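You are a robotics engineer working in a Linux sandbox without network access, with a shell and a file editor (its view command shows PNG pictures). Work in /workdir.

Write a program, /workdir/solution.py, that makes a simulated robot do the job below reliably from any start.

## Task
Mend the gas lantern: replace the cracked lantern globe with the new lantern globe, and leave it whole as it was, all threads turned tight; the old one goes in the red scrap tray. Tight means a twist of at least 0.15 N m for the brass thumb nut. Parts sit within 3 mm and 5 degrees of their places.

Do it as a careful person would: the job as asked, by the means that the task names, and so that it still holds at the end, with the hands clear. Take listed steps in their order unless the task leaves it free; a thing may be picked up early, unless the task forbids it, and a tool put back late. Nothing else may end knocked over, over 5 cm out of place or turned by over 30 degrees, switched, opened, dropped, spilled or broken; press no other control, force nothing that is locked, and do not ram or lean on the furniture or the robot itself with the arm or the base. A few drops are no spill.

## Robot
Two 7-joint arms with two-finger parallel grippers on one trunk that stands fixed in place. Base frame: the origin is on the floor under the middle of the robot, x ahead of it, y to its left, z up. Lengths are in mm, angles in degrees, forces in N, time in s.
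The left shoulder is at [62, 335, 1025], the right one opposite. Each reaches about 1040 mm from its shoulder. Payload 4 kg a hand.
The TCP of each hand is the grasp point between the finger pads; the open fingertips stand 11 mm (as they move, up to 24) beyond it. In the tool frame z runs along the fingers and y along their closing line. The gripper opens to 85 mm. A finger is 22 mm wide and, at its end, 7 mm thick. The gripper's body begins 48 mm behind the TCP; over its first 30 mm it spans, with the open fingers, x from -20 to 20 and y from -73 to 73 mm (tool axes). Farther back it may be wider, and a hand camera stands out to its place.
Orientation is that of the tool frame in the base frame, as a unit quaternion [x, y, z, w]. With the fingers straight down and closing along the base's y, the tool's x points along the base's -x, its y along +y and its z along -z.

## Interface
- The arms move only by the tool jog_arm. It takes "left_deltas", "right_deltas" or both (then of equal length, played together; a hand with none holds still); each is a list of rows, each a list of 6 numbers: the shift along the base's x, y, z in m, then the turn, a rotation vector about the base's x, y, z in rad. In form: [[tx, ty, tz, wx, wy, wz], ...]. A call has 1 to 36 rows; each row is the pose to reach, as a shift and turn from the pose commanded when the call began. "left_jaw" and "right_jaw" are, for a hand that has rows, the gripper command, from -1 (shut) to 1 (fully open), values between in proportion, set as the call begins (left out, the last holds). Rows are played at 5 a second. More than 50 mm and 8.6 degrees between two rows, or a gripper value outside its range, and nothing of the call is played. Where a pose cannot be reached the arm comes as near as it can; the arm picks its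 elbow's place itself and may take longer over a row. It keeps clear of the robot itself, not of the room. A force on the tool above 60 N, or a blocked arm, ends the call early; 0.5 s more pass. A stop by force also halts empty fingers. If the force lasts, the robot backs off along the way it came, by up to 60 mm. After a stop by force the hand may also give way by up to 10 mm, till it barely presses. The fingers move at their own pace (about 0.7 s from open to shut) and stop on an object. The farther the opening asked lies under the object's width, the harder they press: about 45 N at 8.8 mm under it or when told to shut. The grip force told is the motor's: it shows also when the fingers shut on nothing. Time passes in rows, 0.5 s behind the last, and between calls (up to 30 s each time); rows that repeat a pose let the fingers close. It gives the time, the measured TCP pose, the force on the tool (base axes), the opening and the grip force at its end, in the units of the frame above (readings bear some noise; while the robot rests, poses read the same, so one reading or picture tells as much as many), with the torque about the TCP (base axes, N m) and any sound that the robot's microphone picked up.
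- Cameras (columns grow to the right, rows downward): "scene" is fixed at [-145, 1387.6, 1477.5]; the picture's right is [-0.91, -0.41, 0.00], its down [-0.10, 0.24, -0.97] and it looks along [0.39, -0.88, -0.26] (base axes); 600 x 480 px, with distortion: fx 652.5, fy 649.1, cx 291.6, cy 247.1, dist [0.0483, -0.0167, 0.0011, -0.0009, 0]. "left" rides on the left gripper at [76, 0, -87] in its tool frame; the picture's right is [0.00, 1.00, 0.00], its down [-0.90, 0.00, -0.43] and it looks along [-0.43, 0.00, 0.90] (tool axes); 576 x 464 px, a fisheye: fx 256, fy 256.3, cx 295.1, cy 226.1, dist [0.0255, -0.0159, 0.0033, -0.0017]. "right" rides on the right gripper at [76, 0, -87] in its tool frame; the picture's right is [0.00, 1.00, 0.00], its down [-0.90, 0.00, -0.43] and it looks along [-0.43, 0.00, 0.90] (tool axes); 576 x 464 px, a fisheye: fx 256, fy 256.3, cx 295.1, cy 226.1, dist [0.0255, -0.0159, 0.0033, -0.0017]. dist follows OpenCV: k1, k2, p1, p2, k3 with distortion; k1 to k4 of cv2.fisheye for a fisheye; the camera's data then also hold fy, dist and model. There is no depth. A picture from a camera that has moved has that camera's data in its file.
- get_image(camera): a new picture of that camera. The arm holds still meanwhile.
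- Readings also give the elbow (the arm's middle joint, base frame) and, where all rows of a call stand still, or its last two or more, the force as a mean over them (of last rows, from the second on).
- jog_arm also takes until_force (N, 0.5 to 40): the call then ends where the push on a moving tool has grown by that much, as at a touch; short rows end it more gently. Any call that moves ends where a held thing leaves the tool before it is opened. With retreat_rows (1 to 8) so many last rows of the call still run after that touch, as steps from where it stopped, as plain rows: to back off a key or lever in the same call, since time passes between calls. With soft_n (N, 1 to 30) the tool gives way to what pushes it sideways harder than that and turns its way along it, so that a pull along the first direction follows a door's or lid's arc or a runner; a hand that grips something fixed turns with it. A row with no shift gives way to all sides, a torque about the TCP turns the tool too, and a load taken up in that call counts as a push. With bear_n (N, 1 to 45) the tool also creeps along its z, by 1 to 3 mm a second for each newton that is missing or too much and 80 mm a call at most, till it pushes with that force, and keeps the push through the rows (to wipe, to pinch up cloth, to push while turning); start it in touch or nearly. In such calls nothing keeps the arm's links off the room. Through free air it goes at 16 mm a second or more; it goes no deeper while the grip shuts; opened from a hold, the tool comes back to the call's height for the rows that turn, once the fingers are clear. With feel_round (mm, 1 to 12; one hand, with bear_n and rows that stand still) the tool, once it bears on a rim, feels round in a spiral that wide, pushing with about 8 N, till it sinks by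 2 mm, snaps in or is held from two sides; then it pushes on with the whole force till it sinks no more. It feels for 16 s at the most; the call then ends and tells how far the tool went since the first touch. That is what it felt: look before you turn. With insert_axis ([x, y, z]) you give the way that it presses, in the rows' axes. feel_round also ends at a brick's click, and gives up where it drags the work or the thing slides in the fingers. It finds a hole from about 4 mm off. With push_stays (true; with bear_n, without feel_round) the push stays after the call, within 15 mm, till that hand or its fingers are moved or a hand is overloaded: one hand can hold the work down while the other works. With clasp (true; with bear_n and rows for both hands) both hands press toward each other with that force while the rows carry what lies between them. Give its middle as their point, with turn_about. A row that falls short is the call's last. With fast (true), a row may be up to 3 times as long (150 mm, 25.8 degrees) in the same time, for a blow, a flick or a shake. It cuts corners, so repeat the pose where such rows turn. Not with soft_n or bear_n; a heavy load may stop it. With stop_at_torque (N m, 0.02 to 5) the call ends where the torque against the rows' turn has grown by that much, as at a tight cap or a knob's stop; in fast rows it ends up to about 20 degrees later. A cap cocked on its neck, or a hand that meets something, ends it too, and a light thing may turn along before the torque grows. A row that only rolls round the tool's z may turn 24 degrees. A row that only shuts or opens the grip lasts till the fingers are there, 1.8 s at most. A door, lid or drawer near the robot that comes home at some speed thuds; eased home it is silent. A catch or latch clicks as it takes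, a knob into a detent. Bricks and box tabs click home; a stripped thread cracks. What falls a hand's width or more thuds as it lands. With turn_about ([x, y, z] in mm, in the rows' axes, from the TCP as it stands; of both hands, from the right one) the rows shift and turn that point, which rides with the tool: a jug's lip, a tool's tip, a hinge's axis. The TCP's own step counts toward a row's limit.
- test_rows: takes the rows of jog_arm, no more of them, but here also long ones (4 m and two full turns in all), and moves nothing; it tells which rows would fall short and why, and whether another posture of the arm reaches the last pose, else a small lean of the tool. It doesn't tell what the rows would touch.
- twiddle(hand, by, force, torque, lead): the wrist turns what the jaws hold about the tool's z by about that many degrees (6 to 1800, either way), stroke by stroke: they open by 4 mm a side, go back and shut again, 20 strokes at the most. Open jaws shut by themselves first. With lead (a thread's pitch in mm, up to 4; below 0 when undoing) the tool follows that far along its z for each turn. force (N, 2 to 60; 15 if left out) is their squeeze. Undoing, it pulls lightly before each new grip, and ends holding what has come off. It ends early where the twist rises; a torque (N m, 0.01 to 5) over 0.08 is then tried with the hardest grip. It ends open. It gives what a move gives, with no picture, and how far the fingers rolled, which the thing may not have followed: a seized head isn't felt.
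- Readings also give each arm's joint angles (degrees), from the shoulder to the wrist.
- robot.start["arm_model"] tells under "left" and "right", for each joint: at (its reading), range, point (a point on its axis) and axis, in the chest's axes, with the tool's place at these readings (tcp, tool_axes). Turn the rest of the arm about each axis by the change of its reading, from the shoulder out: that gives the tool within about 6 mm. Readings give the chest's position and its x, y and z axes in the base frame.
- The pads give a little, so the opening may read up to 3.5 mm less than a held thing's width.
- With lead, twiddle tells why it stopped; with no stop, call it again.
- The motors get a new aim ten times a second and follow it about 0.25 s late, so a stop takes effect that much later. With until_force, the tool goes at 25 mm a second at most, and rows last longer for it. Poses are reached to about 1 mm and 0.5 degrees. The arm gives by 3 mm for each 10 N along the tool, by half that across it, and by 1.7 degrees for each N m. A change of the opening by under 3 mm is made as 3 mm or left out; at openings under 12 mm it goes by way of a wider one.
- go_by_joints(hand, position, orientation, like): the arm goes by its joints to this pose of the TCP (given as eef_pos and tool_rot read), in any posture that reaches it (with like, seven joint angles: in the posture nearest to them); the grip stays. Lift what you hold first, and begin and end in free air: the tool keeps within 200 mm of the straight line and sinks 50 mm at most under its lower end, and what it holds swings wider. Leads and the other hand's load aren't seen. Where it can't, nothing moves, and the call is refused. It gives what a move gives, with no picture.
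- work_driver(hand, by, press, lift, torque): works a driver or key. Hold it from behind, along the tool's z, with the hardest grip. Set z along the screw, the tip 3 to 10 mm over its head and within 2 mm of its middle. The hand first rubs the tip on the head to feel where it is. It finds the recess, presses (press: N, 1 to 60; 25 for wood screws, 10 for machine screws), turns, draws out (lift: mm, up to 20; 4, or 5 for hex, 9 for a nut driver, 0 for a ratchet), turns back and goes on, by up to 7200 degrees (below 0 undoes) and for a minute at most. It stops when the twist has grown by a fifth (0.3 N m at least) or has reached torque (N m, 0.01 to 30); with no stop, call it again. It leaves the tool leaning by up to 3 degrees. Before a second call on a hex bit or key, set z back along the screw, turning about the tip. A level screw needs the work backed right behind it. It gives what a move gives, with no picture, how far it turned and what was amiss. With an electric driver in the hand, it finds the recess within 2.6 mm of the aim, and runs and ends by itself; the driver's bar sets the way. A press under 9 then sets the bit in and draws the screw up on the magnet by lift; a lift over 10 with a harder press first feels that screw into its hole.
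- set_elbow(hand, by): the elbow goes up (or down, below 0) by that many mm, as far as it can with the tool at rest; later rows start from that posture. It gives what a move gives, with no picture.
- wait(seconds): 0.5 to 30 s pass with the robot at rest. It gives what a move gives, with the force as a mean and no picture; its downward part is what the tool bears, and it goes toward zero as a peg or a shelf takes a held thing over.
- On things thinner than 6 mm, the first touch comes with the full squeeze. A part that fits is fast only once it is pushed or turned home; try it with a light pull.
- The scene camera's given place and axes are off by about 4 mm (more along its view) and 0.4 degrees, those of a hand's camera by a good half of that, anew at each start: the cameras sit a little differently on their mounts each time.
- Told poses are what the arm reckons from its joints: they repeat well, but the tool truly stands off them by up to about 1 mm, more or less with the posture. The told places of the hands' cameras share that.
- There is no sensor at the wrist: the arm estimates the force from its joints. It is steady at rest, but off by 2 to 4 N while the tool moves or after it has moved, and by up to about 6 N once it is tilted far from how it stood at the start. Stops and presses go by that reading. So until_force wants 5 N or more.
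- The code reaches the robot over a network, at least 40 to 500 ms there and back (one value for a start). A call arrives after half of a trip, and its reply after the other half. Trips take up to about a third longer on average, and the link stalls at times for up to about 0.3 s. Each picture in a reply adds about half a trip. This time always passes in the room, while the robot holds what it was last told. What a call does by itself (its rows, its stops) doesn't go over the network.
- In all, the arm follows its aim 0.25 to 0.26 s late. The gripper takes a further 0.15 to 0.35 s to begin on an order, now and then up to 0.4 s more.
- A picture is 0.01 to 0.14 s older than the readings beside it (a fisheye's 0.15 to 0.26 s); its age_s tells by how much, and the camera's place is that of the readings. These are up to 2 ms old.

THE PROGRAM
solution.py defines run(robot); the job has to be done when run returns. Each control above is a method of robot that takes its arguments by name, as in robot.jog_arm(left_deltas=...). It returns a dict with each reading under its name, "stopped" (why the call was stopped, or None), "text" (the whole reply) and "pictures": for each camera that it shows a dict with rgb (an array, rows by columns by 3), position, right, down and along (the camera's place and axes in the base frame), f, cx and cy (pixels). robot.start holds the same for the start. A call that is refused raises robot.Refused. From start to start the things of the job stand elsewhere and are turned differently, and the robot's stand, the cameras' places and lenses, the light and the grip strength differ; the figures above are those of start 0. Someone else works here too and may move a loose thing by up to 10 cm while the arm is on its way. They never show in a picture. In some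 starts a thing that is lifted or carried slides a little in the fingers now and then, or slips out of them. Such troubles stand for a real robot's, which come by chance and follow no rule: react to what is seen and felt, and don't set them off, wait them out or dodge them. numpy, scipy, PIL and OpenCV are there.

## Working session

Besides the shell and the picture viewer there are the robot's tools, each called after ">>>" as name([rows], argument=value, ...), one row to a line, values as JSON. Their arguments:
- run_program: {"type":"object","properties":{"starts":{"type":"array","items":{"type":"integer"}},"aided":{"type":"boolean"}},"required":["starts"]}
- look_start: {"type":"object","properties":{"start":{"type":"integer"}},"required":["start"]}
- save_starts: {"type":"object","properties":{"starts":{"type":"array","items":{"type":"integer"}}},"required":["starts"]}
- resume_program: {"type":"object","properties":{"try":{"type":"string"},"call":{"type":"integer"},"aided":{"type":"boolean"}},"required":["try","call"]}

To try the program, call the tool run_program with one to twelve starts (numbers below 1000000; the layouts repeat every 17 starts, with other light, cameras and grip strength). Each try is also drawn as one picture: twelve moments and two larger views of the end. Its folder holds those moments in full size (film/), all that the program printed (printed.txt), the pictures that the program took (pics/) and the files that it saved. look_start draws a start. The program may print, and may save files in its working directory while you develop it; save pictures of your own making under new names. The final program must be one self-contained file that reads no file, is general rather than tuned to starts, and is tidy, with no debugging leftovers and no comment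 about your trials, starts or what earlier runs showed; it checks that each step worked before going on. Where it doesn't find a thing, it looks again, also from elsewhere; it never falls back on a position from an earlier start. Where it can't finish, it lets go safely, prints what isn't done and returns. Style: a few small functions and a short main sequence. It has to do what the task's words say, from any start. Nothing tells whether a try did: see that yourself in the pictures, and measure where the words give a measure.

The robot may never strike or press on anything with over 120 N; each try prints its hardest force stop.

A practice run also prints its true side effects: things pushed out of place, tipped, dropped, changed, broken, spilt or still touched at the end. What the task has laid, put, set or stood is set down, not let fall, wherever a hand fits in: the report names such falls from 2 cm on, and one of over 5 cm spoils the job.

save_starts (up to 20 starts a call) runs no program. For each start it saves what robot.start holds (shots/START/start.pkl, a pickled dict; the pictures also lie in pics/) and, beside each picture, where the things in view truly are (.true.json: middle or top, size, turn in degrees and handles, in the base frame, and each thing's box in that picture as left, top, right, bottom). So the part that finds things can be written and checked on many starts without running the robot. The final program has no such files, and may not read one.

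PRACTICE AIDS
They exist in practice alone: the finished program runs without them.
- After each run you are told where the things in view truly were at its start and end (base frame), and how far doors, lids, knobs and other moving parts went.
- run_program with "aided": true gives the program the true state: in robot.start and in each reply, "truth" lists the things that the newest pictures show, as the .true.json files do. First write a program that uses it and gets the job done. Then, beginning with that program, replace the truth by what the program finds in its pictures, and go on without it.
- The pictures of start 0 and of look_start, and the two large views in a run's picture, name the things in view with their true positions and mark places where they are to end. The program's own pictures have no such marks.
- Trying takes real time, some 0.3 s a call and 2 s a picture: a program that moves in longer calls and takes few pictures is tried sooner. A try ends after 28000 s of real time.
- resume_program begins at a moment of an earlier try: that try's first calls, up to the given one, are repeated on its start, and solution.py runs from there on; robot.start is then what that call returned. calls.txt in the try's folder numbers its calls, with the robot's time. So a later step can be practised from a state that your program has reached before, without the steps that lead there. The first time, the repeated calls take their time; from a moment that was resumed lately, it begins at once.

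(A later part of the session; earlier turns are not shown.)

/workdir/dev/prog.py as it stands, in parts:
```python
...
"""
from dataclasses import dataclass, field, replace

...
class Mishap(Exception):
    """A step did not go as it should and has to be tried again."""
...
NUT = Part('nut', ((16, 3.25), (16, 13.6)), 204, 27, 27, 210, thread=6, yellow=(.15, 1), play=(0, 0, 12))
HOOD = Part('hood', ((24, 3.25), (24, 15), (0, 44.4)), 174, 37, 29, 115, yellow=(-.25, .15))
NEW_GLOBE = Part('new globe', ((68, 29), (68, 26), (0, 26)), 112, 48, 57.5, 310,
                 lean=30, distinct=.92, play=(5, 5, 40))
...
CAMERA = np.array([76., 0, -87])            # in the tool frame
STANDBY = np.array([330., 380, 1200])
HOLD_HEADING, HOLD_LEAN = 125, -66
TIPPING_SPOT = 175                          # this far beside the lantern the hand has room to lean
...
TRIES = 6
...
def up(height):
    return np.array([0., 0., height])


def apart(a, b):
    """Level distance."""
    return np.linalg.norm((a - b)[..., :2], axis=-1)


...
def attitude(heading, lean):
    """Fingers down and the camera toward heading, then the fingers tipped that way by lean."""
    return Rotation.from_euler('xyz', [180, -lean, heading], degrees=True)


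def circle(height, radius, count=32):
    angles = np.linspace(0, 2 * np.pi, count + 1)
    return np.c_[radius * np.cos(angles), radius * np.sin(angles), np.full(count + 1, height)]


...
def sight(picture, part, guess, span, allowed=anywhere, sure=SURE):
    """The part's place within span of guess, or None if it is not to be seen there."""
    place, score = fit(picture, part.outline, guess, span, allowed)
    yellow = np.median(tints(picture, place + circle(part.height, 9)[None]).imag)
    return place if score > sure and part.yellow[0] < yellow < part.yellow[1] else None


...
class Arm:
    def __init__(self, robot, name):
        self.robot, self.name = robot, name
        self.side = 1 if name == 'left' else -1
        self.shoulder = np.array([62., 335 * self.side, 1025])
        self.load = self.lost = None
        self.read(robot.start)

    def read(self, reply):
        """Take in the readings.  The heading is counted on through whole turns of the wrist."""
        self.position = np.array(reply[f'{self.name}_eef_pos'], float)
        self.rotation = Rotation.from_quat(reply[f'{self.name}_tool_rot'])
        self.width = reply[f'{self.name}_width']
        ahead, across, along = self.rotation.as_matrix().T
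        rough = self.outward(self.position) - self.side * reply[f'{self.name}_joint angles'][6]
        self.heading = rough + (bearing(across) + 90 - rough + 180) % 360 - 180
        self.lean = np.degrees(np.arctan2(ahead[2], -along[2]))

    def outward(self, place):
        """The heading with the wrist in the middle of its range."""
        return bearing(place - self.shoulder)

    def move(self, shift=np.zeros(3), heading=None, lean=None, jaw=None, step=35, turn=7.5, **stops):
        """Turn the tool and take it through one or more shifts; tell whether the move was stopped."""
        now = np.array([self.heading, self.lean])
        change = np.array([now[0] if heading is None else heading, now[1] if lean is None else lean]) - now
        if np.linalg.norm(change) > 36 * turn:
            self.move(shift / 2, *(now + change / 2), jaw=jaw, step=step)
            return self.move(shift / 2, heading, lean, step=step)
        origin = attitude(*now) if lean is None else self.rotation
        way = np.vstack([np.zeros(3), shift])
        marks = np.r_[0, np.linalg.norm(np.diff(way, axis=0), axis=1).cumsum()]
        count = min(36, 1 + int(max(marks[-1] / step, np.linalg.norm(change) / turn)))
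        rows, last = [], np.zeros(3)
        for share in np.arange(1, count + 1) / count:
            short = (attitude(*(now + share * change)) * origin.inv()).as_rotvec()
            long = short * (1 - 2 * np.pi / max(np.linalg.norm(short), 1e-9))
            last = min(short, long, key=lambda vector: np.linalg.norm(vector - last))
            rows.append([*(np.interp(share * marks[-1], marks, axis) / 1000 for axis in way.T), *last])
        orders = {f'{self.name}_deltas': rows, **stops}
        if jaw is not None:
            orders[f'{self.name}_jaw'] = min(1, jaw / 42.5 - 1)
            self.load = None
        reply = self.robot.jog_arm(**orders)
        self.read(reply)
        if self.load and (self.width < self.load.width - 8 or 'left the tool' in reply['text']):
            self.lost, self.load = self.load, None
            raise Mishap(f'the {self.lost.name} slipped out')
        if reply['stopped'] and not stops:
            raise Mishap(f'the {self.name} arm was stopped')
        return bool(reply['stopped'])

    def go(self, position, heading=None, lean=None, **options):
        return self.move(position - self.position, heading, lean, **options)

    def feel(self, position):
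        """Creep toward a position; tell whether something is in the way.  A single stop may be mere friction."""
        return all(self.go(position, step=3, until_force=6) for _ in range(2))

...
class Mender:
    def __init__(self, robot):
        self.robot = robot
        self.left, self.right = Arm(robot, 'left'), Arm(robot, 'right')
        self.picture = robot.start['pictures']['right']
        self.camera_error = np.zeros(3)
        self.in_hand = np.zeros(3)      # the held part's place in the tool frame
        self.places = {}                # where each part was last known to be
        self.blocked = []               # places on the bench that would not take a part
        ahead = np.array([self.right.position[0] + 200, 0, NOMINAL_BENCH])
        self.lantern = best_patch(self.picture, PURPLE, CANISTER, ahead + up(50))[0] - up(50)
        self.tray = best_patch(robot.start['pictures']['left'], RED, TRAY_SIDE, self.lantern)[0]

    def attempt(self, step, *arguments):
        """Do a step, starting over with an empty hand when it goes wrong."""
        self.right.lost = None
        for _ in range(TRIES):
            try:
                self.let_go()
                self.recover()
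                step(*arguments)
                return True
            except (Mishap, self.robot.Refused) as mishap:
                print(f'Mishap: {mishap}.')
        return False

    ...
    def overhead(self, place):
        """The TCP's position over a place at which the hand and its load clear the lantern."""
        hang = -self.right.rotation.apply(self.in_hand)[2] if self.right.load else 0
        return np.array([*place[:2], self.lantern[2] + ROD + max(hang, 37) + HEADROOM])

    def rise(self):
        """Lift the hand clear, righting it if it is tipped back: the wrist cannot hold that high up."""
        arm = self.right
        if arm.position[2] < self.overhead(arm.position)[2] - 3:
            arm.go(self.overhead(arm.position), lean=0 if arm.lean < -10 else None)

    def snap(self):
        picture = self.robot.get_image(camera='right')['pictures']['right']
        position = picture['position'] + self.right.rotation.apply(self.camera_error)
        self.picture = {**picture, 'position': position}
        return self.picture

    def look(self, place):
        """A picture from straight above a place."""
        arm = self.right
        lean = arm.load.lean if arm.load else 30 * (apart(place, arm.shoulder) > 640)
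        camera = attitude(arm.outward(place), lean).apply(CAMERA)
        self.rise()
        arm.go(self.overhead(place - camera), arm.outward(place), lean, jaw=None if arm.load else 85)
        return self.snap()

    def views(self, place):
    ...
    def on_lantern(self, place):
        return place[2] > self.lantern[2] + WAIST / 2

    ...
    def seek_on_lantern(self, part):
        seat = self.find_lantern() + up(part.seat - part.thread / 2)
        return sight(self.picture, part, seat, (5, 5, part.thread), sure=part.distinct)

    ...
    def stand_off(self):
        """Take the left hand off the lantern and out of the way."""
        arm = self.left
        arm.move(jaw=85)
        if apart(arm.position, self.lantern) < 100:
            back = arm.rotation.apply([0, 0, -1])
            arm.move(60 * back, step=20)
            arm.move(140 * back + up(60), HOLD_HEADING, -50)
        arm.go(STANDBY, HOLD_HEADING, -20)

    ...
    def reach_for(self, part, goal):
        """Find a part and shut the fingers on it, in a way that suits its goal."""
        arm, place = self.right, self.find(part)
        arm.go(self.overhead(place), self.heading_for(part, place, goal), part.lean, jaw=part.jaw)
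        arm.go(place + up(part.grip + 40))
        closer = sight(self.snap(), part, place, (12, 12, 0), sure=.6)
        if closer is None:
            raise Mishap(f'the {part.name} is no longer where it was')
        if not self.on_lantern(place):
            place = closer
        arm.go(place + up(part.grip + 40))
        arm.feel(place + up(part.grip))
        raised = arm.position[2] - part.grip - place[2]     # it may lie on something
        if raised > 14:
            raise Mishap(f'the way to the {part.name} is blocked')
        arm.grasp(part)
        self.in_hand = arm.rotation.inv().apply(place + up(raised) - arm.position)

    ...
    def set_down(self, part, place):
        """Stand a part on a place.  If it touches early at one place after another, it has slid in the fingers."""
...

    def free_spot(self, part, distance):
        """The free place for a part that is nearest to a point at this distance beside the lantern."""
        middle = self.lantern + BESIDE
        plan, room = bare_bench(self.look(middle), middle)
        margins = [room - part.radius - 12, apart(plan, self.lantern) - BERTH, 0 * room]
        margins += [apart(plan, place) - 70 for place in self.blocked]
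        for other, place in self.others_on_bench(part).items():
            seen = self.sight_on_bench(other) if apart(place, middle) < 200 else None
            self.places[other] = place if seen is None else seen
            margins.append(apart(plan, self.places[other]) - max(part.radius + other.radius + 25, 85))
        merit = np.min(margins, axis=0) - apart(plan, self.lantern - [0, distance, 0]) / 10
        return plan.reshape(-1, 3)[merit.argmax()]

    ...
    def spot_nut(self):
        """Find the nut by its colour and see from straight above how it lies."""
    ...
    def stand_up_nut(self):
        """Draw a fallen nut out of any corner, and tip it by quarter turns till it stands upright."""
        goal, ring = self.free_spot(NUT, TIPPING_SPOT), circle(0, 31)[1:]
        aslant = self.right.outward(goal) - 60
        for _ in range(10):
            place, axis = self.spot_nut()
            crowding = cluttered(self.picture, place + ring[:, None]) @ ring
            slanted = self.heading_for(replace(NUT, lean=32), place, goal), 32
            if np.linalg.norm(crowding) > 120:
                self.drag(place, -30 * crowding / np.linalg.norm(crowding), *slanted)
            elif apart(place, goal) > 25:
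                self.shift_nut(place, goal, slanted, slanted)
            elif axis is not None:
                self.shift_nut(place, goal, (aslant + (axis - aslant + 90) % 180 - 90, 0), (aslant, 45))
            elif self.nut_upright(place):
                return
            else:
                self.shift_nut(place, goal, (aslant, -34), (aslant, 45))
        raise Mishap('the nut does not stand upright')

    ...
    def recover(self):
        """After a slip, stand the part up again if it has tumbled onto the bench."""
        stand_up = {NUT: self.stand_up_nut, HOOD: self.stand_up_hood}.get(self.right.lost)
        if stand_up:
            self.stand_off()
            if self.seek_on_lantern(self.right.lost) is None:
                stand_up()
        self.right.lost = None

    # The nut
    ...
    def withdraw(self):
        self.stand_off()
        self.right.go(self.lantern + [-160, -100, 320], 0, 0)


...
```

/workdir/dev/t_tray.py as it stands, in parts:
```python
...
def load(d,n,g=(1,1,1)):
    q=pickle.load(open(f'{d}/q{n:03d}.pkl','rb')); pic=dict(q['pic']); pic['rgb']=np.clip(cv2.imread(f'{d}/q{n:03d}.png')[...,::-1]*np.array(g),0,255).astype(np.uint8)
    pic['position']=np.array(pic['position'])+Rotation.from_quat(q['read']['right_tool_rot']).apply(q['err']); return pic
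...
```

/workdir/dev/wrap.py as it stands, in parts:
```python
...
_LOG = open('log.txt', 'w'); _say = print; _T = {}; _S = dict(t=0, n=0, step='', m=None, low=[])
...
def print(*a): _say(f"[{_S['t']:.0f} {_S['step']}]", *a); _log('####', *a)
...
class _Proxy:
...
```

>>> resume_program(try="064_start7010", call=133, aided=true)

```text
start 7010: the program ran to its end; ended at 318 s after 18 calls; force stops 0; side effects: gl base is still touched; gl nut is still touched; picture: runs/066_start7010/film.png
truly, at the start (base frame, mm): new lantern globe middle [560.0, -248.0, 894.0], turned -122.0 degrees; lantern hood middle [555.0, -100.0, 1046.0], turned -90.0 degrees; brass thumb nut middle [555.0, -100.0, 1066.0], turned -90.0 degrees; cracked lantern globe middle [555.0, -100.0, 1006.0], turned -90.0 degrees; red scrap tray top [617.0, 120.0, 864.0], turned -127.0 degrees; purple gas lantern middle [555.0, -100.0, 964.0], turned -90.0 degrees; lantern leaflet middle [733.0, -233.0, 993.0], turned -88.0 degrees
truly, at the end (base frame, mm): new lantern globe middle [556.0, -408.0, 894.0], turned -123.0 degrees; lantern hood middle [557.0, -102.0, 1047.0], turned -90.0 degrees; brass thumb nut middle [557.0, -104.0, 1073.0], turned 169.0 degrees; cracked lantern globe middle [557.0, -102.0, 1007.0], turned -90.0 degrees; red scrap tray top [617.0, 120.0, 864.0], turned -127.0 degrees; purple gas lantern middle [556.0, -102.0, 965.0], turned -90.0 degrees; lantern leaflet middle [733.0, -233.0, 993.0], turned -88.0 degrees; red scrap tray middle [617.0, 120.0, 872.0], turned -127.0 degrees; green lime middle [819.0, 11.0, 880.0], turned 108.0 degrees; green lime middle [799.0, 66.0, 880.0], turned 108.0 degrees; roti press handle middle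 [890.0, -190.0, 1017.0], turned to -0.0 degrees (shut 0.0, open 80.0); green lime middle [819.0, 121.0, 880.0], turned 108.0 degrees
truly, parts that move: roti press handle turns from 0 (shut) to 80 (open) degrees: -0 at the start, -0 to -0 on the way, -0 at the end; pressure lamp air pump slides from 0 (shut) to 35 (open) mm: -0 at the start, -0 to -0 on the way, -0 at the end; pressure lamp spark button slides from 0 (shut) to 4 (open) mm: -0 at the start, -0 to -0 on the way, -0 at the end; pressure lamp fuel valve turns from 0 (shut) to 120 (open) degrees: 0 at the start, 0 to 0 on the way, 0 at the end
: 53.6
right_joint angles: [175.2, -50.7, 95.4, 54.0, 53.8, 107.9, 121.9]
right_elbow: [380.9, -344.0, 1296.1]
right joints allow a turn about the tool's z of: [290.0, -50.0]
chest position: [0.1, 0.0, 1024.9]
chest axes: [[1.0, 0.0, 0.0001], [0.0, 1.0, -0.0001], [-0.0001, 0.0001, 1.0]]
c1 269.0 r [ 556.1 -102.4 1089.9] h175 l-0 w 38.5 F [-2.  -0.5  1.1] j [175 -51  95  54  54 108 122]   
c2 273.2 r [ 557.1 -104.1 1090.5] h-14 l0 w 38.5 F [-1.1  0.  -0.4] j [175 -49 100  54  51 106 -66]   right hand out of reach, approached as far as the arm can: row 9 (row 9: joint 1 at its end (1 is at the shoulder); short by 2.0 mm and 3.0 degrees)
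c3 274.6 r [ 556.4 -102.1 1091.2] h-14 l0 w 25.9 F [-0.9  2.8  0.5] j [175 -49 100  54  50 106 -66]   
c4 279.9 r [ 554.6 -103.9 1091.4] h-127 l-0 w 25.9 F [-4.5  2.9  0.5] j [176 -56  83  54  64 114 175]   right hand out of reach, approached as far as the arm can: row 22 (row 22: joint 1, 7 at its end (1 is at the shoulder); short by 1.0 mm and 7.0 degrees)
c5 281.1 r [ 554.3 -104.  1093. ] h-127 l-0 w 25.9 F [-3.8  3.2 -1.6] j [176 -56  83  54  64 114 175]   
c6 281.9 r [ 554.3 -103.6 1091.3] h-127 l-0 w 25.9 F [-5.2  2.5  1.4] j [175 -56  83  54  64 114 175]   
c7 283.9 r [ 553.7 -103.3 1091.2] h-127 l-0 w 38.1 F [-1.7 -0.4 -0.5] j [175 -56  83  55  64 114 175]   
c8 290.9 r [ 556.1 -105.3 1090. ] h-125 l-0 w 38.1 F [-0.5  0.5 -0.2] j [ 175  -48  103   54   48  105 -176]   
c9 292.4 r [ 554.2 -103.6 1090.6] h-125 l-0 w 25.5 F [-4.8  1.8  0.8] j [ 176  -48  103   54   48  105 -175]   
c10 298.3 r [ 554.4 -103.4 1091.5] h175 l0 w 25.5 F [-6.1  4.1 -0.9] j [175 -54  87  54  60 112 119]   
c11 299.5 r [ 554.5 -103.9 1094. ] h175 l0 w 25.5 F [-5.5  3.4 -2.2] j [175 -50  95  54  54 109 122]   
c12 300.4 r [ 554.4 -103.1 1091.5] h175 l-0 w 25.5 F [-6.2  1.7  0.8] j [175 -51  95  54  54 108 122]   
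c13 302.4 r [ 553.8 -102.3 1091.6] h175 l0 w 37.7 F [-1.6  0.  -0.6] j [175 -51  95  54  54 108 122]   
c14 308.4 r [ 556.8 -105.8 1091.3] h-125 l-0 w 37.7 F [-0.9 -0.9 -1.4] j [ 176  -47  104   54   48  105 -175]   
c15 309.6 r [ 554.5 -103.8 1092.4] h-125 l-0 w 28.1 F [-4.5  0.8  0.8] j [ 176  -47  104   54   47  105 -175]   
c16 315.6 r [ 554.5 -103.3 1092.7] h176 l0 w 28.1 F [-4.7  3.8  1.6] j [175 -53  89  54  59 111 120]   
c17 316.9 r [ 554.9 -104.4 1095.1] h175 l0 w 28.1 F [-5.1  4.1 -1.3] j [176 -50  96  53  54 109 123]   
c18 317.7 r [ 554.8 -103.5 1093.1] h175 l-0 w 27.8 F [-4.4  3.6  2.1] j [175 -50  96  54  54 108 122]
```

```bash
cd /workdir && grep "^c\|^==" runs/065_start7010/log.txt | grep -v "^c[0-9]* [0-9.]* l" | sed -n 1,52p | sed 's/ F \[[^]]*\]//' | cut -c1-130; echo; grep -c "out of reach" runs/*/log.txt | grep -v ":0" | tail -30
```

```text
== survey 
c4 15.8 r [ 465.8 -145.5 1127.7] h25 l-0 w 85.1 j [168 -24 125  71  20  95 -15]   
c6 22.8 r [ 488.1 -130.8 1127.7] h26 l-0 w 85.1 j [173 -29 125  65  23  97 -15]   
c8 24.7 r [ 539.6 -108.1 1127.4] h26 l1 w 0.0 j [175 -47  95  52  52 111 -27]   right hand out of reach, approached as far as the 
c9 28.1 r [ 551.2 -101.  1097. ] h26 l1 w 0.0 j [175 -50  96  54  53 108 -28] {'until_force': 6} STOP 
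c10 29.3 r [ 551.3 -101.  1097. ] h26 l1 w 0.0 j [175 -50  96  54  53 108 -28] {'until_force': 6} STOP 
c11 30.1 r [ 550.1 -101.9 1107. ] h25 l1 w 0.0 j [175 -49  96  53  53 108 -28]   right hand out of reach, approached as far as the
c12 32.8 r [ 563.9 -174.  1106.7] h96 l0 w 47.7 j [166 -49  93  55  54 110  49]   
c14 35.6 r [ 487.2 -130.8 1106. ] h26 l-0 w 47.7 j [166 -37 104  69  36  99 -27]   
c16 38.0 r [ 497.7  -74.2 1106.7] h-21 l-0 w 47.7 j [176 -45  96  62  47 106 -82]   right hand out of reach, approached as far as 
c18 39.4 r [ 506.7  -79.3 1107.7] h-36 l0 w 47.7 j [175 -44 100  60  45 104 -94]   right hand out of reach, approached as far as t
c20 40.7 r [ 524.1  -88.1 1107.1] h-33 l0 w 47.7 j [175 -51  86  58  58 112 -94]   right hand out of reach, approached as far as t
c22 42.6 r [ 527.9  -91.8 1107.4] h-22 l0 w 47.7 j [175 -52  86  57  58 112 -82]   right hand out of reach, approached as far as t
c24 44.7 r [ 530.   -93.1 1107.1] h-4 l0 w 47.7 j [175 -48  96  56  51 108 -60]   right hand out of reach, approached as far as th
c26 45.7 r [ 530.9  -94.  1111. ] h-4 l0 w 47.7 j [176 -47  96  55  51 108 -59]   right hand out of reach, approached as far as th
c27 47.9 r [ 469.3 -321.  1127. ] h2 l0 w 85.1 j [132 -41  80  78  42 106 -40]   
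c29 50.0 r [ 485.5 -260.3 1126.7] h10 l-0 w 85.1 j [144 -41  84  74  43 106 -37]   
c31 52.6 r [ 569.8   -9.3 1127.3] h30 l21 w 85.1 j [175 -46  90  65  62  90 -36]   right hand out of reach, approached as far as t
== park new globe
c33 56.2 r [ 470.1 -320.3 1126.5] h2 l-0 w 85.1 j [132 -41  80  78  42 106 -39]   
c35 58.1 r [ 485.2 -262.  1126.8] h10 l-0 w 85.1 j [143 -41  84  74  43 106 -37]   
c37 60.7 r [ 559.7 -246.6 1126.7] h31 l30 w 77.3 j [127 -50  66  92  59  79 -24]   
c38 63.2 r [ 559.2 -247.2  946.7] h31 l30 w 77.3 j [128 -61  81 115  78  60 -39]   
c40 64.3 r [ 561.6 -247.1  946.9] h31 l30 w 77.3 j [128 -61  81 115  78  60 -38]   
c41 67.7 r [ 560.7 -247.   906.8] h31 l30 w 77.3 j [129 -64  86 118  85  58 -43] {'until_force': 6}  
c42 69.8 r [ 560.7 -246.6  907.2] h31 l30 w 57.7 j [129 -64  86 118  85  58 -43]   
c44 71.3 r [ 560.3 -246.9  910.1] h31 l30 w 57.7 j [129 -64  85 118  85  58 -43]   
c45 73.3 r [ 561.  -246.5  929.6] h31 l30 w 57.7 j [129 -62  83 116  81  59 -40] {'until_force': 6}  
c46 74.1 r [ 561.  -246.5  929.5] h31 l30 w 57.7 j [129 -62  83 116  81  59 -40]   
c47 76.5 r [ 555.6 -406.1  929. ] h31 l30 w 57.7 j [108 -70  78 112  74  64 -13]   
c49 81.1 r [ 556.1 -407.7  907. ] h31 l30 w 57.7 j [108 -72  80 113  77  62 -14] {'until_force': 6} STOP 
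c50 82.3 r [ 556.2 -407.8  907. ] h31 l30 w 57.7 j [108 -72  80 113  77  62 -14] {'until_force': 6} STOP 
c51 83.7 r [ 556.1 -407.8  907. ] h31 l30 w 77.7 j [108 -72  80 113  77  62 -14]   
c52 86.5 r [ 556.  -409.1 1125.8] h31 l30 w 77.7 j [110 -56  64  88  55  83  -2]   
== take_off_nut 
c55 90.6 r [ 487.8 -129.8 1127.2] h26 l-0 w 85.1 j [166 -41  95  65  42 106 -30]   
c59 94.2 r [ 485.6 -131.7 1127. ] h26 l0 w 85.1 j [165 -40  94  66  42 105 -30]   
c62 98.0 r [ 486.4 -132.3 1126.1] h25 l-0 w 85.1 j [165 -40  95  66  42 105 -31]   
c65 102.2 r [ 486.6 -132.8 1127.7] h26 l0 w 85.1 j [165 -40  94  66  42 105 -30]   
c68 104.2 r [ 486.4 -132.5 1126.5] h26 l-0 w 85.1 j [165 -40  95  66  42 105 -30]   
c72 108.9 r [ 486.4 -132.4 1126.6] h25 l0 w 85.1 j [165 -40  94  66  42 105 -31]   
c74 110.5 r [ 538.1 -107.3 1125.6] h26 l0 w 47.4 j [175 -47  96  52  52 111 -27]   right hand out of reach, approached as far as t
c75 111.3 r [ 540.5 -107.5 1125.5] h25 l0 w 47.4 j [175 -47  96  52  52 111 -27]   right hand out of reach, approached as far as t
c77 112.4 r [ 542.9 -107.7 1124.8] h25 l1 w 47.4 j [175 -47  96  52  52 110 -27]   right hand out of reach, approached as far as t
c78 116.2 r [ 554.6  -99.5 1082.4] h25 l1 w 47.4 j [174 -50  96  57  53 105 -29] {'until_force': 6}  
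c79 118.1 r [ 554.8  -99.8 1082.7] h25 l1 w 26.3 j [174 -50  96  56  53 106 -29]   
c80 119.5 r [ 554.   -99.3 1082.8] h25 l1 w 38.1 j [174 -50  96  57  53 105 -29]   
c81 123.5 r [ 555.6 -101.4 1083.1] h-107 l0 w 38.1 j [ 175  -55   86   56   62  112 -164]   right hand out of reach, approached as
c82 124.8 r [ 554.3 -100.9 1083.7] h-107 l0 w 26.6 j [ 175  -55   86   56   62  112 -164]   
c83 130.8 r [ 554.7 -101.  1084.6] h-167 l0 w 25.9 j [176 -54  88  54  60 112 137]   
c84 132.4 r [ 554.  -101.2 1084.7] h-166 l0 w 25.9 j [175 -51  96  55  54 108 140]   
c85 133.3 r [ 554.3 -100.9 1084.7] h-167 l0 w 25.9 j [175 -51  96  55  54 108 140]   

runs/014_start14/log.txt:3
runs/015_start17/log.txt:1
runs/015_start18/log.txt:3
runs/015_start19/log.txt:2
runs/015_start24/log.txt:1
runs/022_start27/log.txt:2
runs/029_start13/log.txt:14
runs/031_start13/log.txt:6
runs/039_start32/log.txt:1
runs/040_start103/log.txt:2
runs/040_start104/log.txt:2
runs/041_start108/log.txt:2
runs/041_start109/log.txt:2
runs/041_start110/log.txt:2
runs/041_start112/log.txt:2
runs/043_start2008/log.txt:2
runs/043_start2012/log.txt:2
runs/050_start2013/log.txt:2
runs/050_start2014/log.txt:2
runs/050_start2016/log.txt:2
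runs/050_start2024/log.txt:1
runs/051_start3002/log.txt:2
runs/051_start3010/log.txt:2
runs/051_start3011/log.txt:2
runs/065_start7010/log.txt:31
runs/066_start7010/log.txt:2
```

```bash
cd /workdir && python3 - <<'EOF'
import pickle,glob,numpy as np
f=sorted(glob.glob('shots/*/start.pkl'))
s=pickle.load(open(f[0],'rb'))
print(s['arm_model']['right'])
for g in f:
    s=pickle.load(open(g,'rb'))
    print(g.split('/')[1], np.round(s['right_eef_pos']), np.round(s['right_joint angles']), np.round(s['right_elbow']), '|', np.round(s['left_joint angles']))
EOF
```

```text
{'at': [30.71, 4.94, -2.06, 71.78, 0.11, 103.28, 147.33], 'range': [[-175.0, 175.0], [-126.0, 126.0], [-175.0, 175.0], [2.0, 145.0], [-175.0, 175.0], [-117.0, 117.0], [-175.0, 175.0]], 'point': [[60.0, -330.0, -128.4], [62.7, -334.6, 0.0], [81.6, -330.9, 209.6], [93.7, -316.2, 419.2], [260.9, -201.2, 467.1], [347.6, -145.4, 491.5], [347.4, -145.1, 324.0]], 'axis': [[0.0, 0.0, 1.0], [-0.5107, 0.8598, 0.0], [-0.074, -0.044, -0.9963], [-0.5411, 0.841, 0.0031], [-0.8189, -0.526, -0.2297], [-0.5407, 0.8412, 0.0012], [0.0006, -0.001, 1.0]], 'slides': [False, False, False, False, False, False, False], 'tcp': [347.3, -144.9, 182.0], 'tool_axes': [[-1.0, -0.0011, 0.0006], [-0.0011, 1.0, 0.001], [-0.0006, 0.001, -1.0]]}
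0 [ 347. -145. 1207.] [ 31.   5.  -2.  72.   0. 103. 147.] [  94. -316. 1444.] | [ 27.   4.  -6.  73.   0. 103. 148.]
1 [ 366.  -86. 1207.] [ 37.  12.  -1.  63.   0. 105. 142.] [ 133. -281. 1436.] | [ 22.  -1.  -5.  78.  -0. 103. 153.]
10 [ 349. -142. 1207.] [ 30.   5.  -4.  71.   0. 103. 147.] [  97. -315. 1444.] | [ 28.   4.  -4.  73.   0. 103. 148.]
11 [ 347. -144. 1207.] [ 30.   5.  -4.  72.   0. 103. 147.] [  95. -317. 1444.] | [ 34.  11.  -5.  64.   1. 105. 142.]
12 [ 329. -182. 1207.] [ 31.   0.   2.  77.   0. 103. 152.] [  64. -334. 1446.] | [ 30.  10.  -8.  66.   1. 104. 142.]
13 [ 334. -172. 1207.] [ 30.   1.   1.  76.   0. 103. 150.] [  72. -329. 1445.] | [ 35.   9.  -2.  67.   0. 104. 144.]
14 [ 358. -117. 1233.] [ 32.  10.  -5.  61.   1. 109. 144.] [ 122. -298. 1440.] | [ 26.   5.  -7.  72.   1. 103. 147.]
15 [ 339. -163. 1238.] [ 27.   4.  -4.  67.   0. 109. 149.] [  88. -322. 1445.] | [ 29.   6.  -4.  66.   0. 108. 147.]
16 [ 345. -151. 1207.] [ 29.   4.  -3.  72.   0. 103. 148.] [  89. -320. 1444.] | [ 38.  11.   0.  64.  -0. 105. 142.]
2 [ 361. -106. 1207.] [ 32.  10.  -6.  66.   1. 104. 142.] [ 123. -297. 1440.] | [ 33.   7.  -1.  64.   0. 109. 146.]
3 [ 358. -116. 1207.] [ 33.   8.  -3.  68.   0. 104. 144.] [ 115. -301. 1441.] | [ 27.   6.  -7.  71.   1. 104. 146.]
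4 [ 333. -175. 1232.] [ 28.   2.  -2.  70.   0. 108. 151.] [  76. -328. 1445.] | [ 28.   7.  -7.  62.   1. 110. 146.]
5 [ 316. -204. 1207.] [ 51.  -4.  23.  80.   2. 103. 152.] [  49. -353. 1445.] | [ 27.   7.  -8.  70.   1. 104. 145.]
6 [ 375. -267. 1208.] [-53.  17. -90.  73.  18. 106. 148.] [ 120. -430. 1429.] | [ 33.   8.  -2.  64.   0. 108. 145.]
7 [ 326. -187. 1208.] [ 40.  -1.  12.  78.   0. 103. 152.] [  59. -338. 1446.] | [ 34.   9.  -1.  60.   0. 111. 145.]
8 [ 309. -216. 1237.] [ 84.  -8.  50.  76.   6. 109. 148.] [  62. -381. 1443.] | [ 28.   8.  -8.  68.   1. 104. 144.]
9 [ 329. -181. 1207.] [ 31.   0.   2.  77.   0. 103. 151.] [  64. -334. 1446.] | [ 38.  13.  -2.  62.   0. 105. 141.]
```

```bash
cd /workdir && grep -l "arm was stopped" runs/0[4-6]*/log.txt | tail; for f in $(grep -l "arm was stopped" runs/0[4-6]*/log.txt | tail -3); do echo $f; grep -B3 "arm was stopped" $f | sed 's/ F \[[^]]*\]//' | cut -c1-290 | head -5; done; echo; for f in runs/051_start3002 runs/050_start2024; do grep -B1 "out of reach" $f/log.txt | sed 's/ F \[[^]]*\]//' | cut -c1-260; done
python3 - <<'EOF'
import json,glob
for s in ('064_start7005','062_start6023'):
    print(s, '; '.join(f"{f[-14:-11]} {[round(v) for v in json.load(open(f))['position']]}" for f in sorted(glob.glob(f'/workdir/runs/{s}/pics/*_right.json'))[24:42]))
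EOF
awk 'NR>=225 && NR<=262 {printf "%s:%s:%s  ", $1,$2,substr($4,1,3)} END {print ""}' runs/064_start7007/calls.txt
```

```text
runs/043_start2006/log.txt
runs/059_start32/log.txt
runs/043_start2006/log.txt
c289 506.3 r [ 558.8 -113.3  888.1] h52 l32 w 47.3 j [  3  30 -13 110 -43  20  77] {'until_force': 6}  
c290 508.1 r [ 558.8 -113.2  888.3] h52 l32 w 25.7 j [  3  30 -13 110 -43  20  77]   
c291 509.4 r [ 558.5 -113.4  910. ] h52 l32 w 0.0 j [  5  28 -10 109 -40  24  74]  STOP stopped in row 3 (right hand): the held thing left the tool; the commanded pose is now the measured one
#### Mishap: the right arm was stopped.
runs/059_start32/log.txt
c19 725.0 r [ 485.5 -129.7  913.8] h-41 l60 w 84.7 j [  46   43  -19  108   72   80 -152]   
c20 729.2 r [ 517.9 -158.9  887.7] h-41 l60 w 84.7 j [  42   46  -16  110   78   75 -154] {'until_force': 6}  
c21 730.5 r [ 517.6 -159.4  887.3] h-41 l60 w 42.9 j [  42   46  -16  109   78   75 -154]  STOP stopped in row 1 (right hand): the held thing left the tool; the commanded pose is now the measured one
#### Mishap: the right arm was stopped.
--

c192 386.6 r [551.1 193.2 910.8] h-21 l35 w 78.0 j [ 71  61  33  45   6  70 -79]   
c193 389.2 r [ 549.8  191.5 1080.1] h-21 l35 w 78.0 j [ 62  64  34   2   2 105 -68]   right hand out of reach, approached as far as the arm can: row 6 (row 6: joint 4 at its end (1 is at the shoulder); short by 16.0 mm and 0.0 degrees)
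c194 390.4 r [ 549.1  190.7 1085.8] h-20 l35 w 78.0 j [ 61  64  34   1   2 105 -68]   right hand out of reach, approached as far as the arm can: row 1 (row 1: joint 4 at its end (1 is at the shoulder); short by 18.0 mm and 0.0 degrees)
c196 457.2 r [530.8 261.9 911.9] h2 l35 w 77.7 j [ 75  59  32  50   3  56 -60]   
c197 460.8 r [ 529.5  259.7 1115.8] h3 l35 w 77.7 j [ 64  61  31   2   0  97 -51]   right hand out of reach, approached as far as the arm can: row 7 (row 7: joint 4 at its end (1 is at the shoulder); short by 11.0 mm and 0.0 degrees)
064_start7005 094 [561, 99, 1214]; 161 [494, -172, 1215]; 163 [503, 50, 1217]; 167 [527, -23, 1219]; 171 [527, -24, 1180]; 176 [528, -233, 997]; 188 [493, -171, 1217]; 190 [503, 49, 1216]; 193 [492, -25, 1200]; 197 [493, -25, 1160]; 203 [491, -145, 1023]; 210 [528, 267, 1242]; 212 [502, 48, 1215]; 215 [515, 48, 1175]; 219 [515, 49, 1136]; 225 [540, 267, 1069]; 233 [529, 266, 1244]; 235 [528, 268, 1240]
062_start6023 096 [554, -48, 1217]; 099 [554, -47, 1217]; 104 [554, -48, 1216]; 107 [620, -9, 1214]; 173 [543, -268, 1217]; 175 [554, -47, 1217]; 179 [581, -118, 1220]; 183 [580, -117, 1180]; 189 [580, -328, 998]; 200 [544, -269, 1217]; 202 [555, -47, 1217]; 205 [547, -123, 1200]; 210 [547, -124, 1161]; 215 [547, -245, 1024]; 222 [638, 189, 1243]; 224 [554, -48, 1216]; 227 [565, -43, 1176]; 232 [565, -42, 1137]
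225:456.3:jog  226:457.6:jog  227:459.0:jog  228:460.6:jog  229:463.1:jog  230:465.0:jog  231:465.2:get  232:466.8:jog  233:467.1:get  234:469.2:jog  235:472.8:jog  236:480.6:jog  237:482.3:jog  238:484.8:jog  239:486.6:jog  240:487.6:jog  241:488.6:jog  242:491.2:jog  243:491.4:get  244:494.2:jog  245:494.4:get  246:496.9:jog  247:497.1:get  248:498.2:jog  249:498.5:get  250:501.1:jog  251:504.6:jog  252:512.4:jog  253:514.0:jog  254:515.4:jog  255:517.0:jog  256:518.2:jog  257:521.4:jog  258:522.7:jog  259:524.1:jog  260:526.3:jog  261:528.7:jog  262:529.0:get  
```

>>> save_starts(starts=[9001,9002,9003,9004,9005,9006,9007,9008,9009,9010,9011,9012,9013,9014,9015,9016,9017,9033,9050,9067])

```text
shots/9001: start.pkl, pics/000_scene.true.json, pics/000_right.true.json, pics/000_left.true.json
shots/9002: start.pkl, pics/000_scene.true.json, pics/000_right.true.json, pics/000_left.true.json
shots/9003: start.pkl, pics/000_scene.true.json, pics/000_right.true.json, pics/000_left.true.json
shots/9004: start.pkl, pics/000_scene.true.json, pics/000_right.true.json, pics/000_left.true.json
shots/9005: start.pkl, pics/000_scene.true.json, pics/000_right.true.json, pics/000_left.true.json
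shots/9006: start.pkl, pics/000_scene.true.json, pics/000_right.true.json, pics/000_left.true.json
shots/9007: start.pkl, pics/000_scene.true.json, pics/000_right.true.json, pics/000_left.true.json
shots/9008: start.pkl, pics/000_scene.true.json, pics/000_right.true.json, pics/000_left.true.json
shots/9009: start.pkl, pics/000_scene.true.json, pics/000_right.true.json, pics/000_left.true.json
shots/9010: start.pkl, pics/000_scene.true.json, pics/000_right.true.json, pics/000_left.true.json
shots/9011: start.pkl, pics/000_scene.true.json, pics/000_right.true.json, pics/000_left.true.json
shots/9012: start.pkl, pics/000_scene.true.json, pics/000_right.true.json, pics/000_left.true.json
shots/9013: start.pkl, pics/000_scene.true.json, pics/000_right.true.json, pics/000_left.true.json
shots/9014: start.pkl, pics/000_scene.true.json, pics/000_right.true.json, pics/000_left.true.json
shots/9015: start.pkl, pics/000_scene.true.json, pics/000_right.true.json, pics/000_left.true.json
shots/9016: start.pkl, pics/000_scene.true.json, pics/000_right.true.json, pics/000_left.true.json
shots/9017: start.pkl, pics/000_scene.true.json, pics/000_right.true.json, pics/000_left.true.json
shots/9033: start.pkl, pics/000_scene.true.json, pics/000_right.true.json, pics/000_left.true.json
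shots/9050: start.pkl, pics/000_scene.true.json, pics/000_right.true.json, pics/000_left.true.json
shots/9067: start.pkl, pics/000_scene.true.json, pics/000_right.true.json, pics/000_left.true.json
```

```bash
cd /workdir && python3 - <<'EOF'
import pickle,glob,numpy as np
for g in sorted(glob.glob('shots/9???/start.pkl')):
    s=pickle.load(open(g,'rb')); n=int(g.split('/')[1])
    f=lambda k:' '.join(f'{v:.0f}' for v in s[k])
    print(n, n%17, f('right_eef_pos'), '|', f('right_joint angles'), '||', f('left_eef_pos'), '|', f('left_joint angles'))
EOF
cat > dev/exp18.py <<'EOF'

def run(robot):
    p = _Proxy(robot); arm = Arm(p, 'right')
    _say({k: robot.start[k] for k in ('right_eef_pos', 'right_joint angles', 'right_elbow')})
    goal = np.array([505., 0, 1127])
    arm.go(goal, 37, 0)
    arm.go(np.array([345., -100, 1180]), arm.outward(np.array([345., -100, 1180])), 0)
    r = p.go_by_joints(hand='right', position=arm.position.tolist(), orientation=arm.rotation.as_quat().tolist(), like=[arm.outward(arm.position), 10, 0, 75, 0, 95, 0])
    arm.read(r); _say(r['text'][:300])
    arm.go(goal, 37, 0)
    _LOG.flush(); _say(open('log.txt').read())
EOF
cat dev/prog.py dev/wrap.py dev/exp18.py > solution.py
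```

```text
9001 8 323 -194 1207 | 46 -2 18 79 1 103 152 || 357 118 1237 | 36 10 0 61 0 110 145
9002 9 328 -185 1229 | 30 0 2 72 0 107 152 || 361 104 1207 | 34 10 -4 66 1 104 143
9003 10 332 -178 1241 | 28 2 -1 68 0 110 151 || 360 109 1207 | 32 10 -6 66 1 104 143
9004 11 328 -183 1207 | 40 -0 11 77 0 103 152 || 358 116 1208 | 34 8 -1 68 0 104 144
9005 12 325 -190 1207 | 41 -1 13 78 0 103 152 || 366 84 1207 | 38 12 -1 63 0 105 141
9006 13 343 -155 1207 | 29 4 -2 73 0 103 148 || 346 146 1207 | 26 5 -7 72 1 103 147
9007 14 350 -138 1208 | 30 6 -4 71 0 104 146 || 352 132 1207 | 33 7 -1 70 0 104 146
9008 15 360 -108 1207 | 32 10 -5 66 1 104 143 || 356 122 1208 | 27 8 -10 68 2 104 144
9009 16 348 -144 1207 | 30 5 -4 72 0 103 147 || 364 96 1207 | 40 11 4 65 -1 104 143
9010 0 351 -134 1207 | 30 6 -4 70 0 104 146 || 351 136 1236 | 32 7 -2 63 0 109 146
9011 1 353 -131 1207 | 31 7 -4 70 0 104 145 || 342 159 1207 | 26 3 -6 73 0 103 148
9012 2 358 -114 1207 | 33 9 -4 67 0 104 144 || 343 155 1207 | 26 4 -6 73 0 103 148
9013 3 347 -143 1207 | 30 5 -4 71 0 103 147 || 349 140 1207 | 32 5 -1 71 0 104 147
9014 4 342 -156 1208 | 29 4 -2 73 0 103 148 || 363 99 1207 | 32 11 -7 65 1 104 142
9015 5 330 -180 1207 | 29 0 0 76 0 103 151 || 366 85 1208 | 38 12 -1 63 0 105 141
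9016 6 332 -178 1207 | 32 1 3 76 0 103 151 || 366 86 1207 | 33 12 -7 63 2 105 140
9017 7 326 -186 1208 | 35 -1 6 78 0 103 152 || 371 63 1207 | 40 15 0 60 0 106 140
9033 6 330 -182 1240 | 28 2 -0 69 0 109 151 || 365 91 1207 | 39 11 2 64 -0 105 142
9050 6 326 -188 1207 | 40 -1 12 78 0 103 152 || 356 121 1207 | 30 8 -6 68 1 104 144
9067 6 320 -199 1207 | 82 -5 50 80 4 103 148 || 372 60 1207 | 44 15 4 59 -1 106 140
```

>>> resume_program(try="064_start7007", call=304)

```text
start 7007: the program ran to its end; ended at 602 s after 4 calls; force stops 0; side effects: none; picture: runs/068_start7007/film.png
truly, at the start (base frame, mm): new lantern globe middle [474.0, -146.0, 894.0], turned 155.0 degrees; lantern hood middle [505.0, 0.0, 1046.0], turned -90.0 degrees; brass thumb nut middle [505.0, 0.0, 1066.0], turned -90.0 degrees; cracked lantern globe middle [505.0, 0.0, 1006.0], turned -90.0 degrees; red scrap tray top [566.0, 223.0, 864.0], turned -107.0 degrees; purple gas lantern middle [505.0, 0.0, 964.0], turned -90.0 degrees; lantern leaflet middle [694.0, -130.0, 993.0], turned -90.0 degrees; red scrap tray middle [566.0, 223.0, 872.0], turned -107.0 degrees
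truly, at the end (base frame, mm): new lantern globe middle [536.0, -114.0, 894.0], turned 157.0 degrees; lantern hood middle [505.0, 1.0, 1046.0], turned -90.0 degrees; brass thumb nut middle [505.0, -211.0, 868.0], turned -166.0 degrees; cracked lantern globe middle [505.0, 1.0, 1006.0], turned -90.0 degrees; red scrap tray top [566.0, 223.0, 864.0], turned -107.0 degrees; purple gas lantern middle [505.0, 0.0, 964.0], turned -90.0 degrees; lantern leaflet middle [694.0, -130.0, 993.0], turned -90.0 degrees; red scrap tray middle [566.0, 223.0, 872.0], turned -107.0 degrees; roti press handle middle [840.0, -90.0, 1017.0], turned to -0.0 degrees (shut 0.0, open 80.0); green lime middle [769.0, 111.0, 880.0], turned 108.0 degrees; green lime middle [749.0, 166.0, 880.0], turned 108.0 degrees; green lime middle [769.0, 221.0, 880.0], turned 108.0 degrees
truly, parts that move: roti press handle turns from 0 (shut) to 80 (open) degrees: -0 at the start, -0 to -0 on the way, -0 at the end; pressure lamp air pump slides from 0 (shut) to 35 (open) mm: -0 at the start, -0 to -0 on the way, -0 at the end; pressure lamp spark button slides from 0 (shut) to 4 (open) mm: -0 at the start, -0 to -0 on the way, -0 at the end; pressure lamp fuel valve turns from 0 (shut) to 120 (open) degrees: 0 at the start, 0 to 0 on the way, 0 at the end; coconut press plate slides from 0 (shut) to 122 (open) mm: 0 at the start, 0 to 0 on the way, 0 at the end; coconut press screw wheel turns from 0 (shut) to 360 (open) degrees: 0 at the start, 0 to 0 on the way, 0 at the end
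{'right_eef_pos': [423.5, -240.4, 1127.8], 'right_joint angles': [136.9, -37.1, 76.3, 84.3, 37.0, 102.6, -39.9], 'right_elbow': [248.8, -492.9, 1364.0]}
time_s: 599.5
left_eef_pos: [329.6, 380.1, 1199.5]
left_tool_rot: [0.454, 0.874, -0.079, 0.155]
left_wrist_force: [0.0, 1.6, 1.7]
left_moment: [-0.15, 0.26, 0.1]
left_width: 85.3
left_finger_force: 0.1
left_joint angles: [-12.8, -9.2, 16.2, 89.8, -17.4, 96.5, -98.6]
left_elbow: [-5.0, 321.1, 1440.1]
c1 591.0 r [ 479.4  -74.7 1127.1] h30 l0 w 85.3 F [ 0.1 -0.1  0.9] j [176 -44  93  61  47 108 -32]   right hand out of reach, approached as far as the arm can: row 6 (row 6: joint 1 at its end (1 is at the shoulder); short by 16.0 mm and 1.0 degrees)
c2 593.1 r [ 344.6 -100.2 1179.9] h40 l-0 w 85.3 F [-0.4  2.4  0.4] j [160 -28  84  75  28 106 -29]   
c3 599.5 r [ 345.  -100.5 1179.5] h40 l0 w 85.3 F [0.6 0.9 1.3] j [41  7  3 74  0 99  2] {'hand': 'right', 'position': [344.6, -100.2, 1179.9], 'orientation': [0.940054994825843, 0.34101995025065157, -0.0010000585051338755, -0.0010000585051338755], 'like': [np.float64(39.72171198224213), 10, 0, 75, 0, 95, 0]}  
c4 601.5 r [ 504.8    0.2 1127.9] h37 l-0 w 85.3 F [0.3 0.7 1.9] j [ 37  36   1  40   0 104   1]
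```

```bash
cd /workdir && python3 - <<'EOF'
s=open('dev/prog.py').read()
def rep(a,b):
    global s
    assert s.count(a)==1,(s.count(a),a)
    s=s.replace(a,b)
rep('''from dataclasses import dataclass''','''from contextlib import suppress
from dataclasses import dataclass''')
rep('''STANDBY = np.array([330., 380, 1200])
''','''STANDBY = np.array([330., 380, 1200])       # the left hand's place in free air
REST = np.array([-160., -100, 320])         # the right hand's, from the lantern
''')
rep('''        self.load = self.lost = None
''','''        self.load = None
''')
rep('''        rough = self.outward(self.position) - self.side * reply[f'{self.name}_joint angles'][6]
''','''        joints = reply[f'{self.name}_joint angles']
        self.wound = abs(joints[2]) > 60        # the shoulder is on its way to its end stop
        rough = self.outward(self.position) - self.side * joints[6]
''')
rep('''            self.lost, self.load = self.load, None
            raise Mishap(f'the {self.lost.name} slipped out')
''','''            lost, self.load = self.load, None
            raise Mishap(f'the {lost.name} slipped out')
''')
rep('''    def feel(self, position):
''','''    def rest(self, position, heading, lean):
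        """Go to a position in free air, and unwind the shoulder there if it has wound itself up."""
        self.go(position, heading, lean)
        outward = self.outward(position)
        plain = [-self.side * outward, 10, 0, 75, 0, 95, self.side * (outward - heading)]
        if self.wound:
            with suppress(self.robot.Refused):
                self.read(self.robot.go_by_joints(hand=self.name, position=position.tolist(), like=plain,
                                                  orientation=attitude(heading, lean).as_quat().tolist()))

    def feel(self, position):
''')
rep('''        self.blocked = []               # places on the bench that would not take a part
''','''        self.blocked = []               # places on the bench that would not take a part
        self.touched = set()            # the parts that a mishap in this step may have upset
''')
rep('''        self.right.lost = None
        for _ in range(TRIES):''','''        self.touched.clear()
        for _ in range(TRIES):''')
rep('''    def snap(self):
''','''    def rest(self):
        self.right.rest(self.lantern + REST, self.right.outward(self.lantern + REST), 0)

    def snap(self):
''')
rep('''        self.rise()
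        arm.go(self.overhead(place - camera)''','''        self.rise()
        if arm.wound and not arm.load:
            self.rest()
        arm.go(self.overhead(place - camera)''')
rep('''        arm.go(STANDBY, HOLD_HEADING, -20)''','''        arm.rest(STANDBY, HOLD_HEADING, -20)''')
rep('''        arm.go(place + up(part.grip + 40))
        closer = sight(self.snap(), part, place, (12, 12, 0), sure=.6)
        if closer is None:
            raise Mishap(f'the {part.name} is no longer where it was')
        if not self.on_lantern(place):
            place = closer
        arm.go(place + up(part.grip + 40))
        arm.feel(place + up(part.grip))
''','''        if not arm.go(place + up(part.grip + 40), step=10, until_force=12):
            closer = sight(self.snap(), part, place, (12, 12, 0), sure=.6)
            if closer is None:
                raise Mishap(f'the {part.name} is no longer where it was')
            if not self.on_lantern(place):
                place = closer
            arm.go(place + up(part.grip + 40))
            arm.feel(place + up(part.grip))
        self.touched.add(part)
''')
rep('''    def free_spot(self, part, distance):
''','''    def free_spot(self, part, distance, spacing=85):
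''')
rep('''other.radius + 25, 85))''','''other.radius + 25, spacing))''')
rep('''        goal, ring = self.free_spot(NUT, TIPPING_SPOT), circle(0, 31)[1:]
''','''        globe = self.places[NEW_GLOBE]
        if not self.on_lantern(globe) and apart(self.spot_nut()[0], globe) < 90:
            self.set_down(NEW_GLOBE, self.free_spot(NEW_GLOBE, NEW_GLOBE.spot, spacing=120))
        goal, ring = self.free_spot(NUT, TIPPING_SPOT), circle(0, 31)[1:]
''')
rep('''        """After a slip, stand the part up again if it has tumbled onto the bench."""
        stand_up = {NUT: self.stand_up_nut, HOOD: self.stand_up_hood}.get(self.right.lost)
        if stand_up:
            self.stand_off()
            if self.seek_on_lantern(self.right.lost) is None:
                stand_up()
        self.right.lost = None
''','''        """After a mishap, stand a part up again if it has tumbled onto the bench."""
        for part, stand_up in ((NUT, self.stand_up_nut), (HOOD, self.stand_up_hood)):
            if part in self.touched:
                self.stand_off()
                if self.seek_on_lantern(part) is None:
                    stand_up()
                self.touched.remove(part)
''')
rep('''        self.right.go(self.lantern + [-160, -100, 320], 0, 0)
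''','''        self.rest()
''')
open('dev/prog.py','w').write(s)
EOF
grep -n "lost" dev/prog.py; awk 'length>120' dev/prog.py; python3 - <<'EOF'
import re,glob,numpy as np
R=[];L=[]
for f in glob.glob('/workdir/runs/05[01]_*/log.txt')+glob.glob('/workdir/runs/043_*/log.txt'):
    r=[];l=[];prev=None
    for line in open(f):
        m=re.match(r'c\d+ [\d.]+ (\w) .* j \[([^\]]*)\]',line)
        if m:
            j=[int(v) for v in m[2].split()]; (r if m[1]=='r' else l).append(j)
    r=np.array(r);l=np.array(l)
    R.append((abs(r[:,2]).max(),r[:,0].max())); L.append((abs(l[:,2]).max(),abs(l[:,0]).max()))
print('right max|j3|, max j1',sorted((int(a),int(b)) for a,b in R)); print('left',sorted((int(a),int(b)) for a,b in L))
EOF
```

```text
285:            lost, self.load = self.load, None
286:            raise Mishap(f'the {lost.name} slipped out')
461:                raise Mishap('the nut was lost from sight')
right max|j3|, max j1 [(47, 74), (51, 68), (54, 58), (54, 79), (55, 70), (55, 72), (55, 77), (56, 59), (56, 71), (58, 58), (58, 59), (58, 72), (59, 63), (59, 70), (60, 62), (60, 74), (61, 60), (61, 70), (62, 70), (62, 71), (62, 74), (64, 70), (64, 74), (67, 65), (67, 69), (73, 76), (75, 80), (78, 81), (80, 72)]
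left [(18, 24), (20, 33), (25, 34), (26, 28), (26, 29), (26, 32), (27, 28), (27, 28), (27, 28), (27, 29), (27, 29), (27, 29), (28, 30), (28, 38), (29, 32), (29, 35), (29, 39), (30, 31), (31, 32), (31, 37), (33, 35), (33, 36), (33, 39), (34, 37), (34, 39), (34, 47), (36, 40), (37, 40), (37, 43)]
```

```bash
cd /workdir && python3 - <<'EOF'
import re,glob,numpy as np
R=[];L=[]
for f in glob.glob('/workdir/runs/05[01]_*/log.txt')+glob.glob('/workdir/runs/043_*/log.txt'):
    r=[];l=[]
    for line in open(f):
        m=re.match(r'c\d+ [\d.]+ (\w) \[([^\]]*)\] .* j \[([^\]]*)\]',line)
        if m:
            p=[float(v) for v in m[2].split()]; j=[int(v) for v in m[3].split()]; side=1 if m[1]=='l' else -1
            out=np.degrees(np.arctan2(p[1]-335*side,p[0]-62))
            if side==-1: r.append(j[0]+side*out)
            elif p[2]>1190: l.append(j[0]+side*out)
    R.append((round(min(r)),round(max(r)))); L.append((round(min(l)),round(max(l))))
print('right',R); print('left',L)
EOF
python3 - <<'EOF'
s=open('/workdir/dev/prog.py').read()
a='''        joints = reply[f'{self.name}_joint angles']
        self.wound = abs(joints[2]) > 60        # the shoulder is on its way to its end stop
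        rough = self.outward(self.position) - self.side * joints[6]
'''
b='''        joints, outward = reply[f'{self.name}_joint angles'], self.outward(self.position)
        self.wound = abs(joints[0] + self.side * outward) > 45      # the shoulder has strayed toward its end stop
        rough = outward - self.side * joints[6]
'''
assert a in s
open('/workdir/dev/prog.py','w').write(s.replace(a,b))
EOF
cat dev/prog.py dev/wrap.py > solution.py; python3 -c "import solution" && rm -f log.txt
```

```text
right [(-24, 36), (-20, 56), (-24, 27), (-24, 38), (-10, 47), (-20, 32), (-24, 26), (-10, 36), (-23, 32), (-11, 50), (-28, 26), (-27, 35), (-39, 41), (-14, 40), (-12, 36), (-24, 41), (-11, 34), (-27, 37), (-29, 37), (-11, 33), (-20, 40), (-15, 42), (-28, 33), (-11, 49), (-20, 72), (-10, 42), (-11, 36), (-15, 30), (-31, 28)]
left [(-29, 3), (-2, 26), (-24, 9), (-23, 10), (-2, 22), (-14, 12), (-9, 26), (-6, 11), (-14, 15), (6, 22), (-24, 2), (-12, 11), (-29, 1), (-8, 11), (-15, -1), (-9, 21), (-6, 11), (-20, 18), (-15, 21), (-4, 13), (-7, 14), (-6, 17), (-16, 10), (-4, 20), (-3, 26), (-3, 14), (-5, 12), (-1, 20), (-19, 12)]
```

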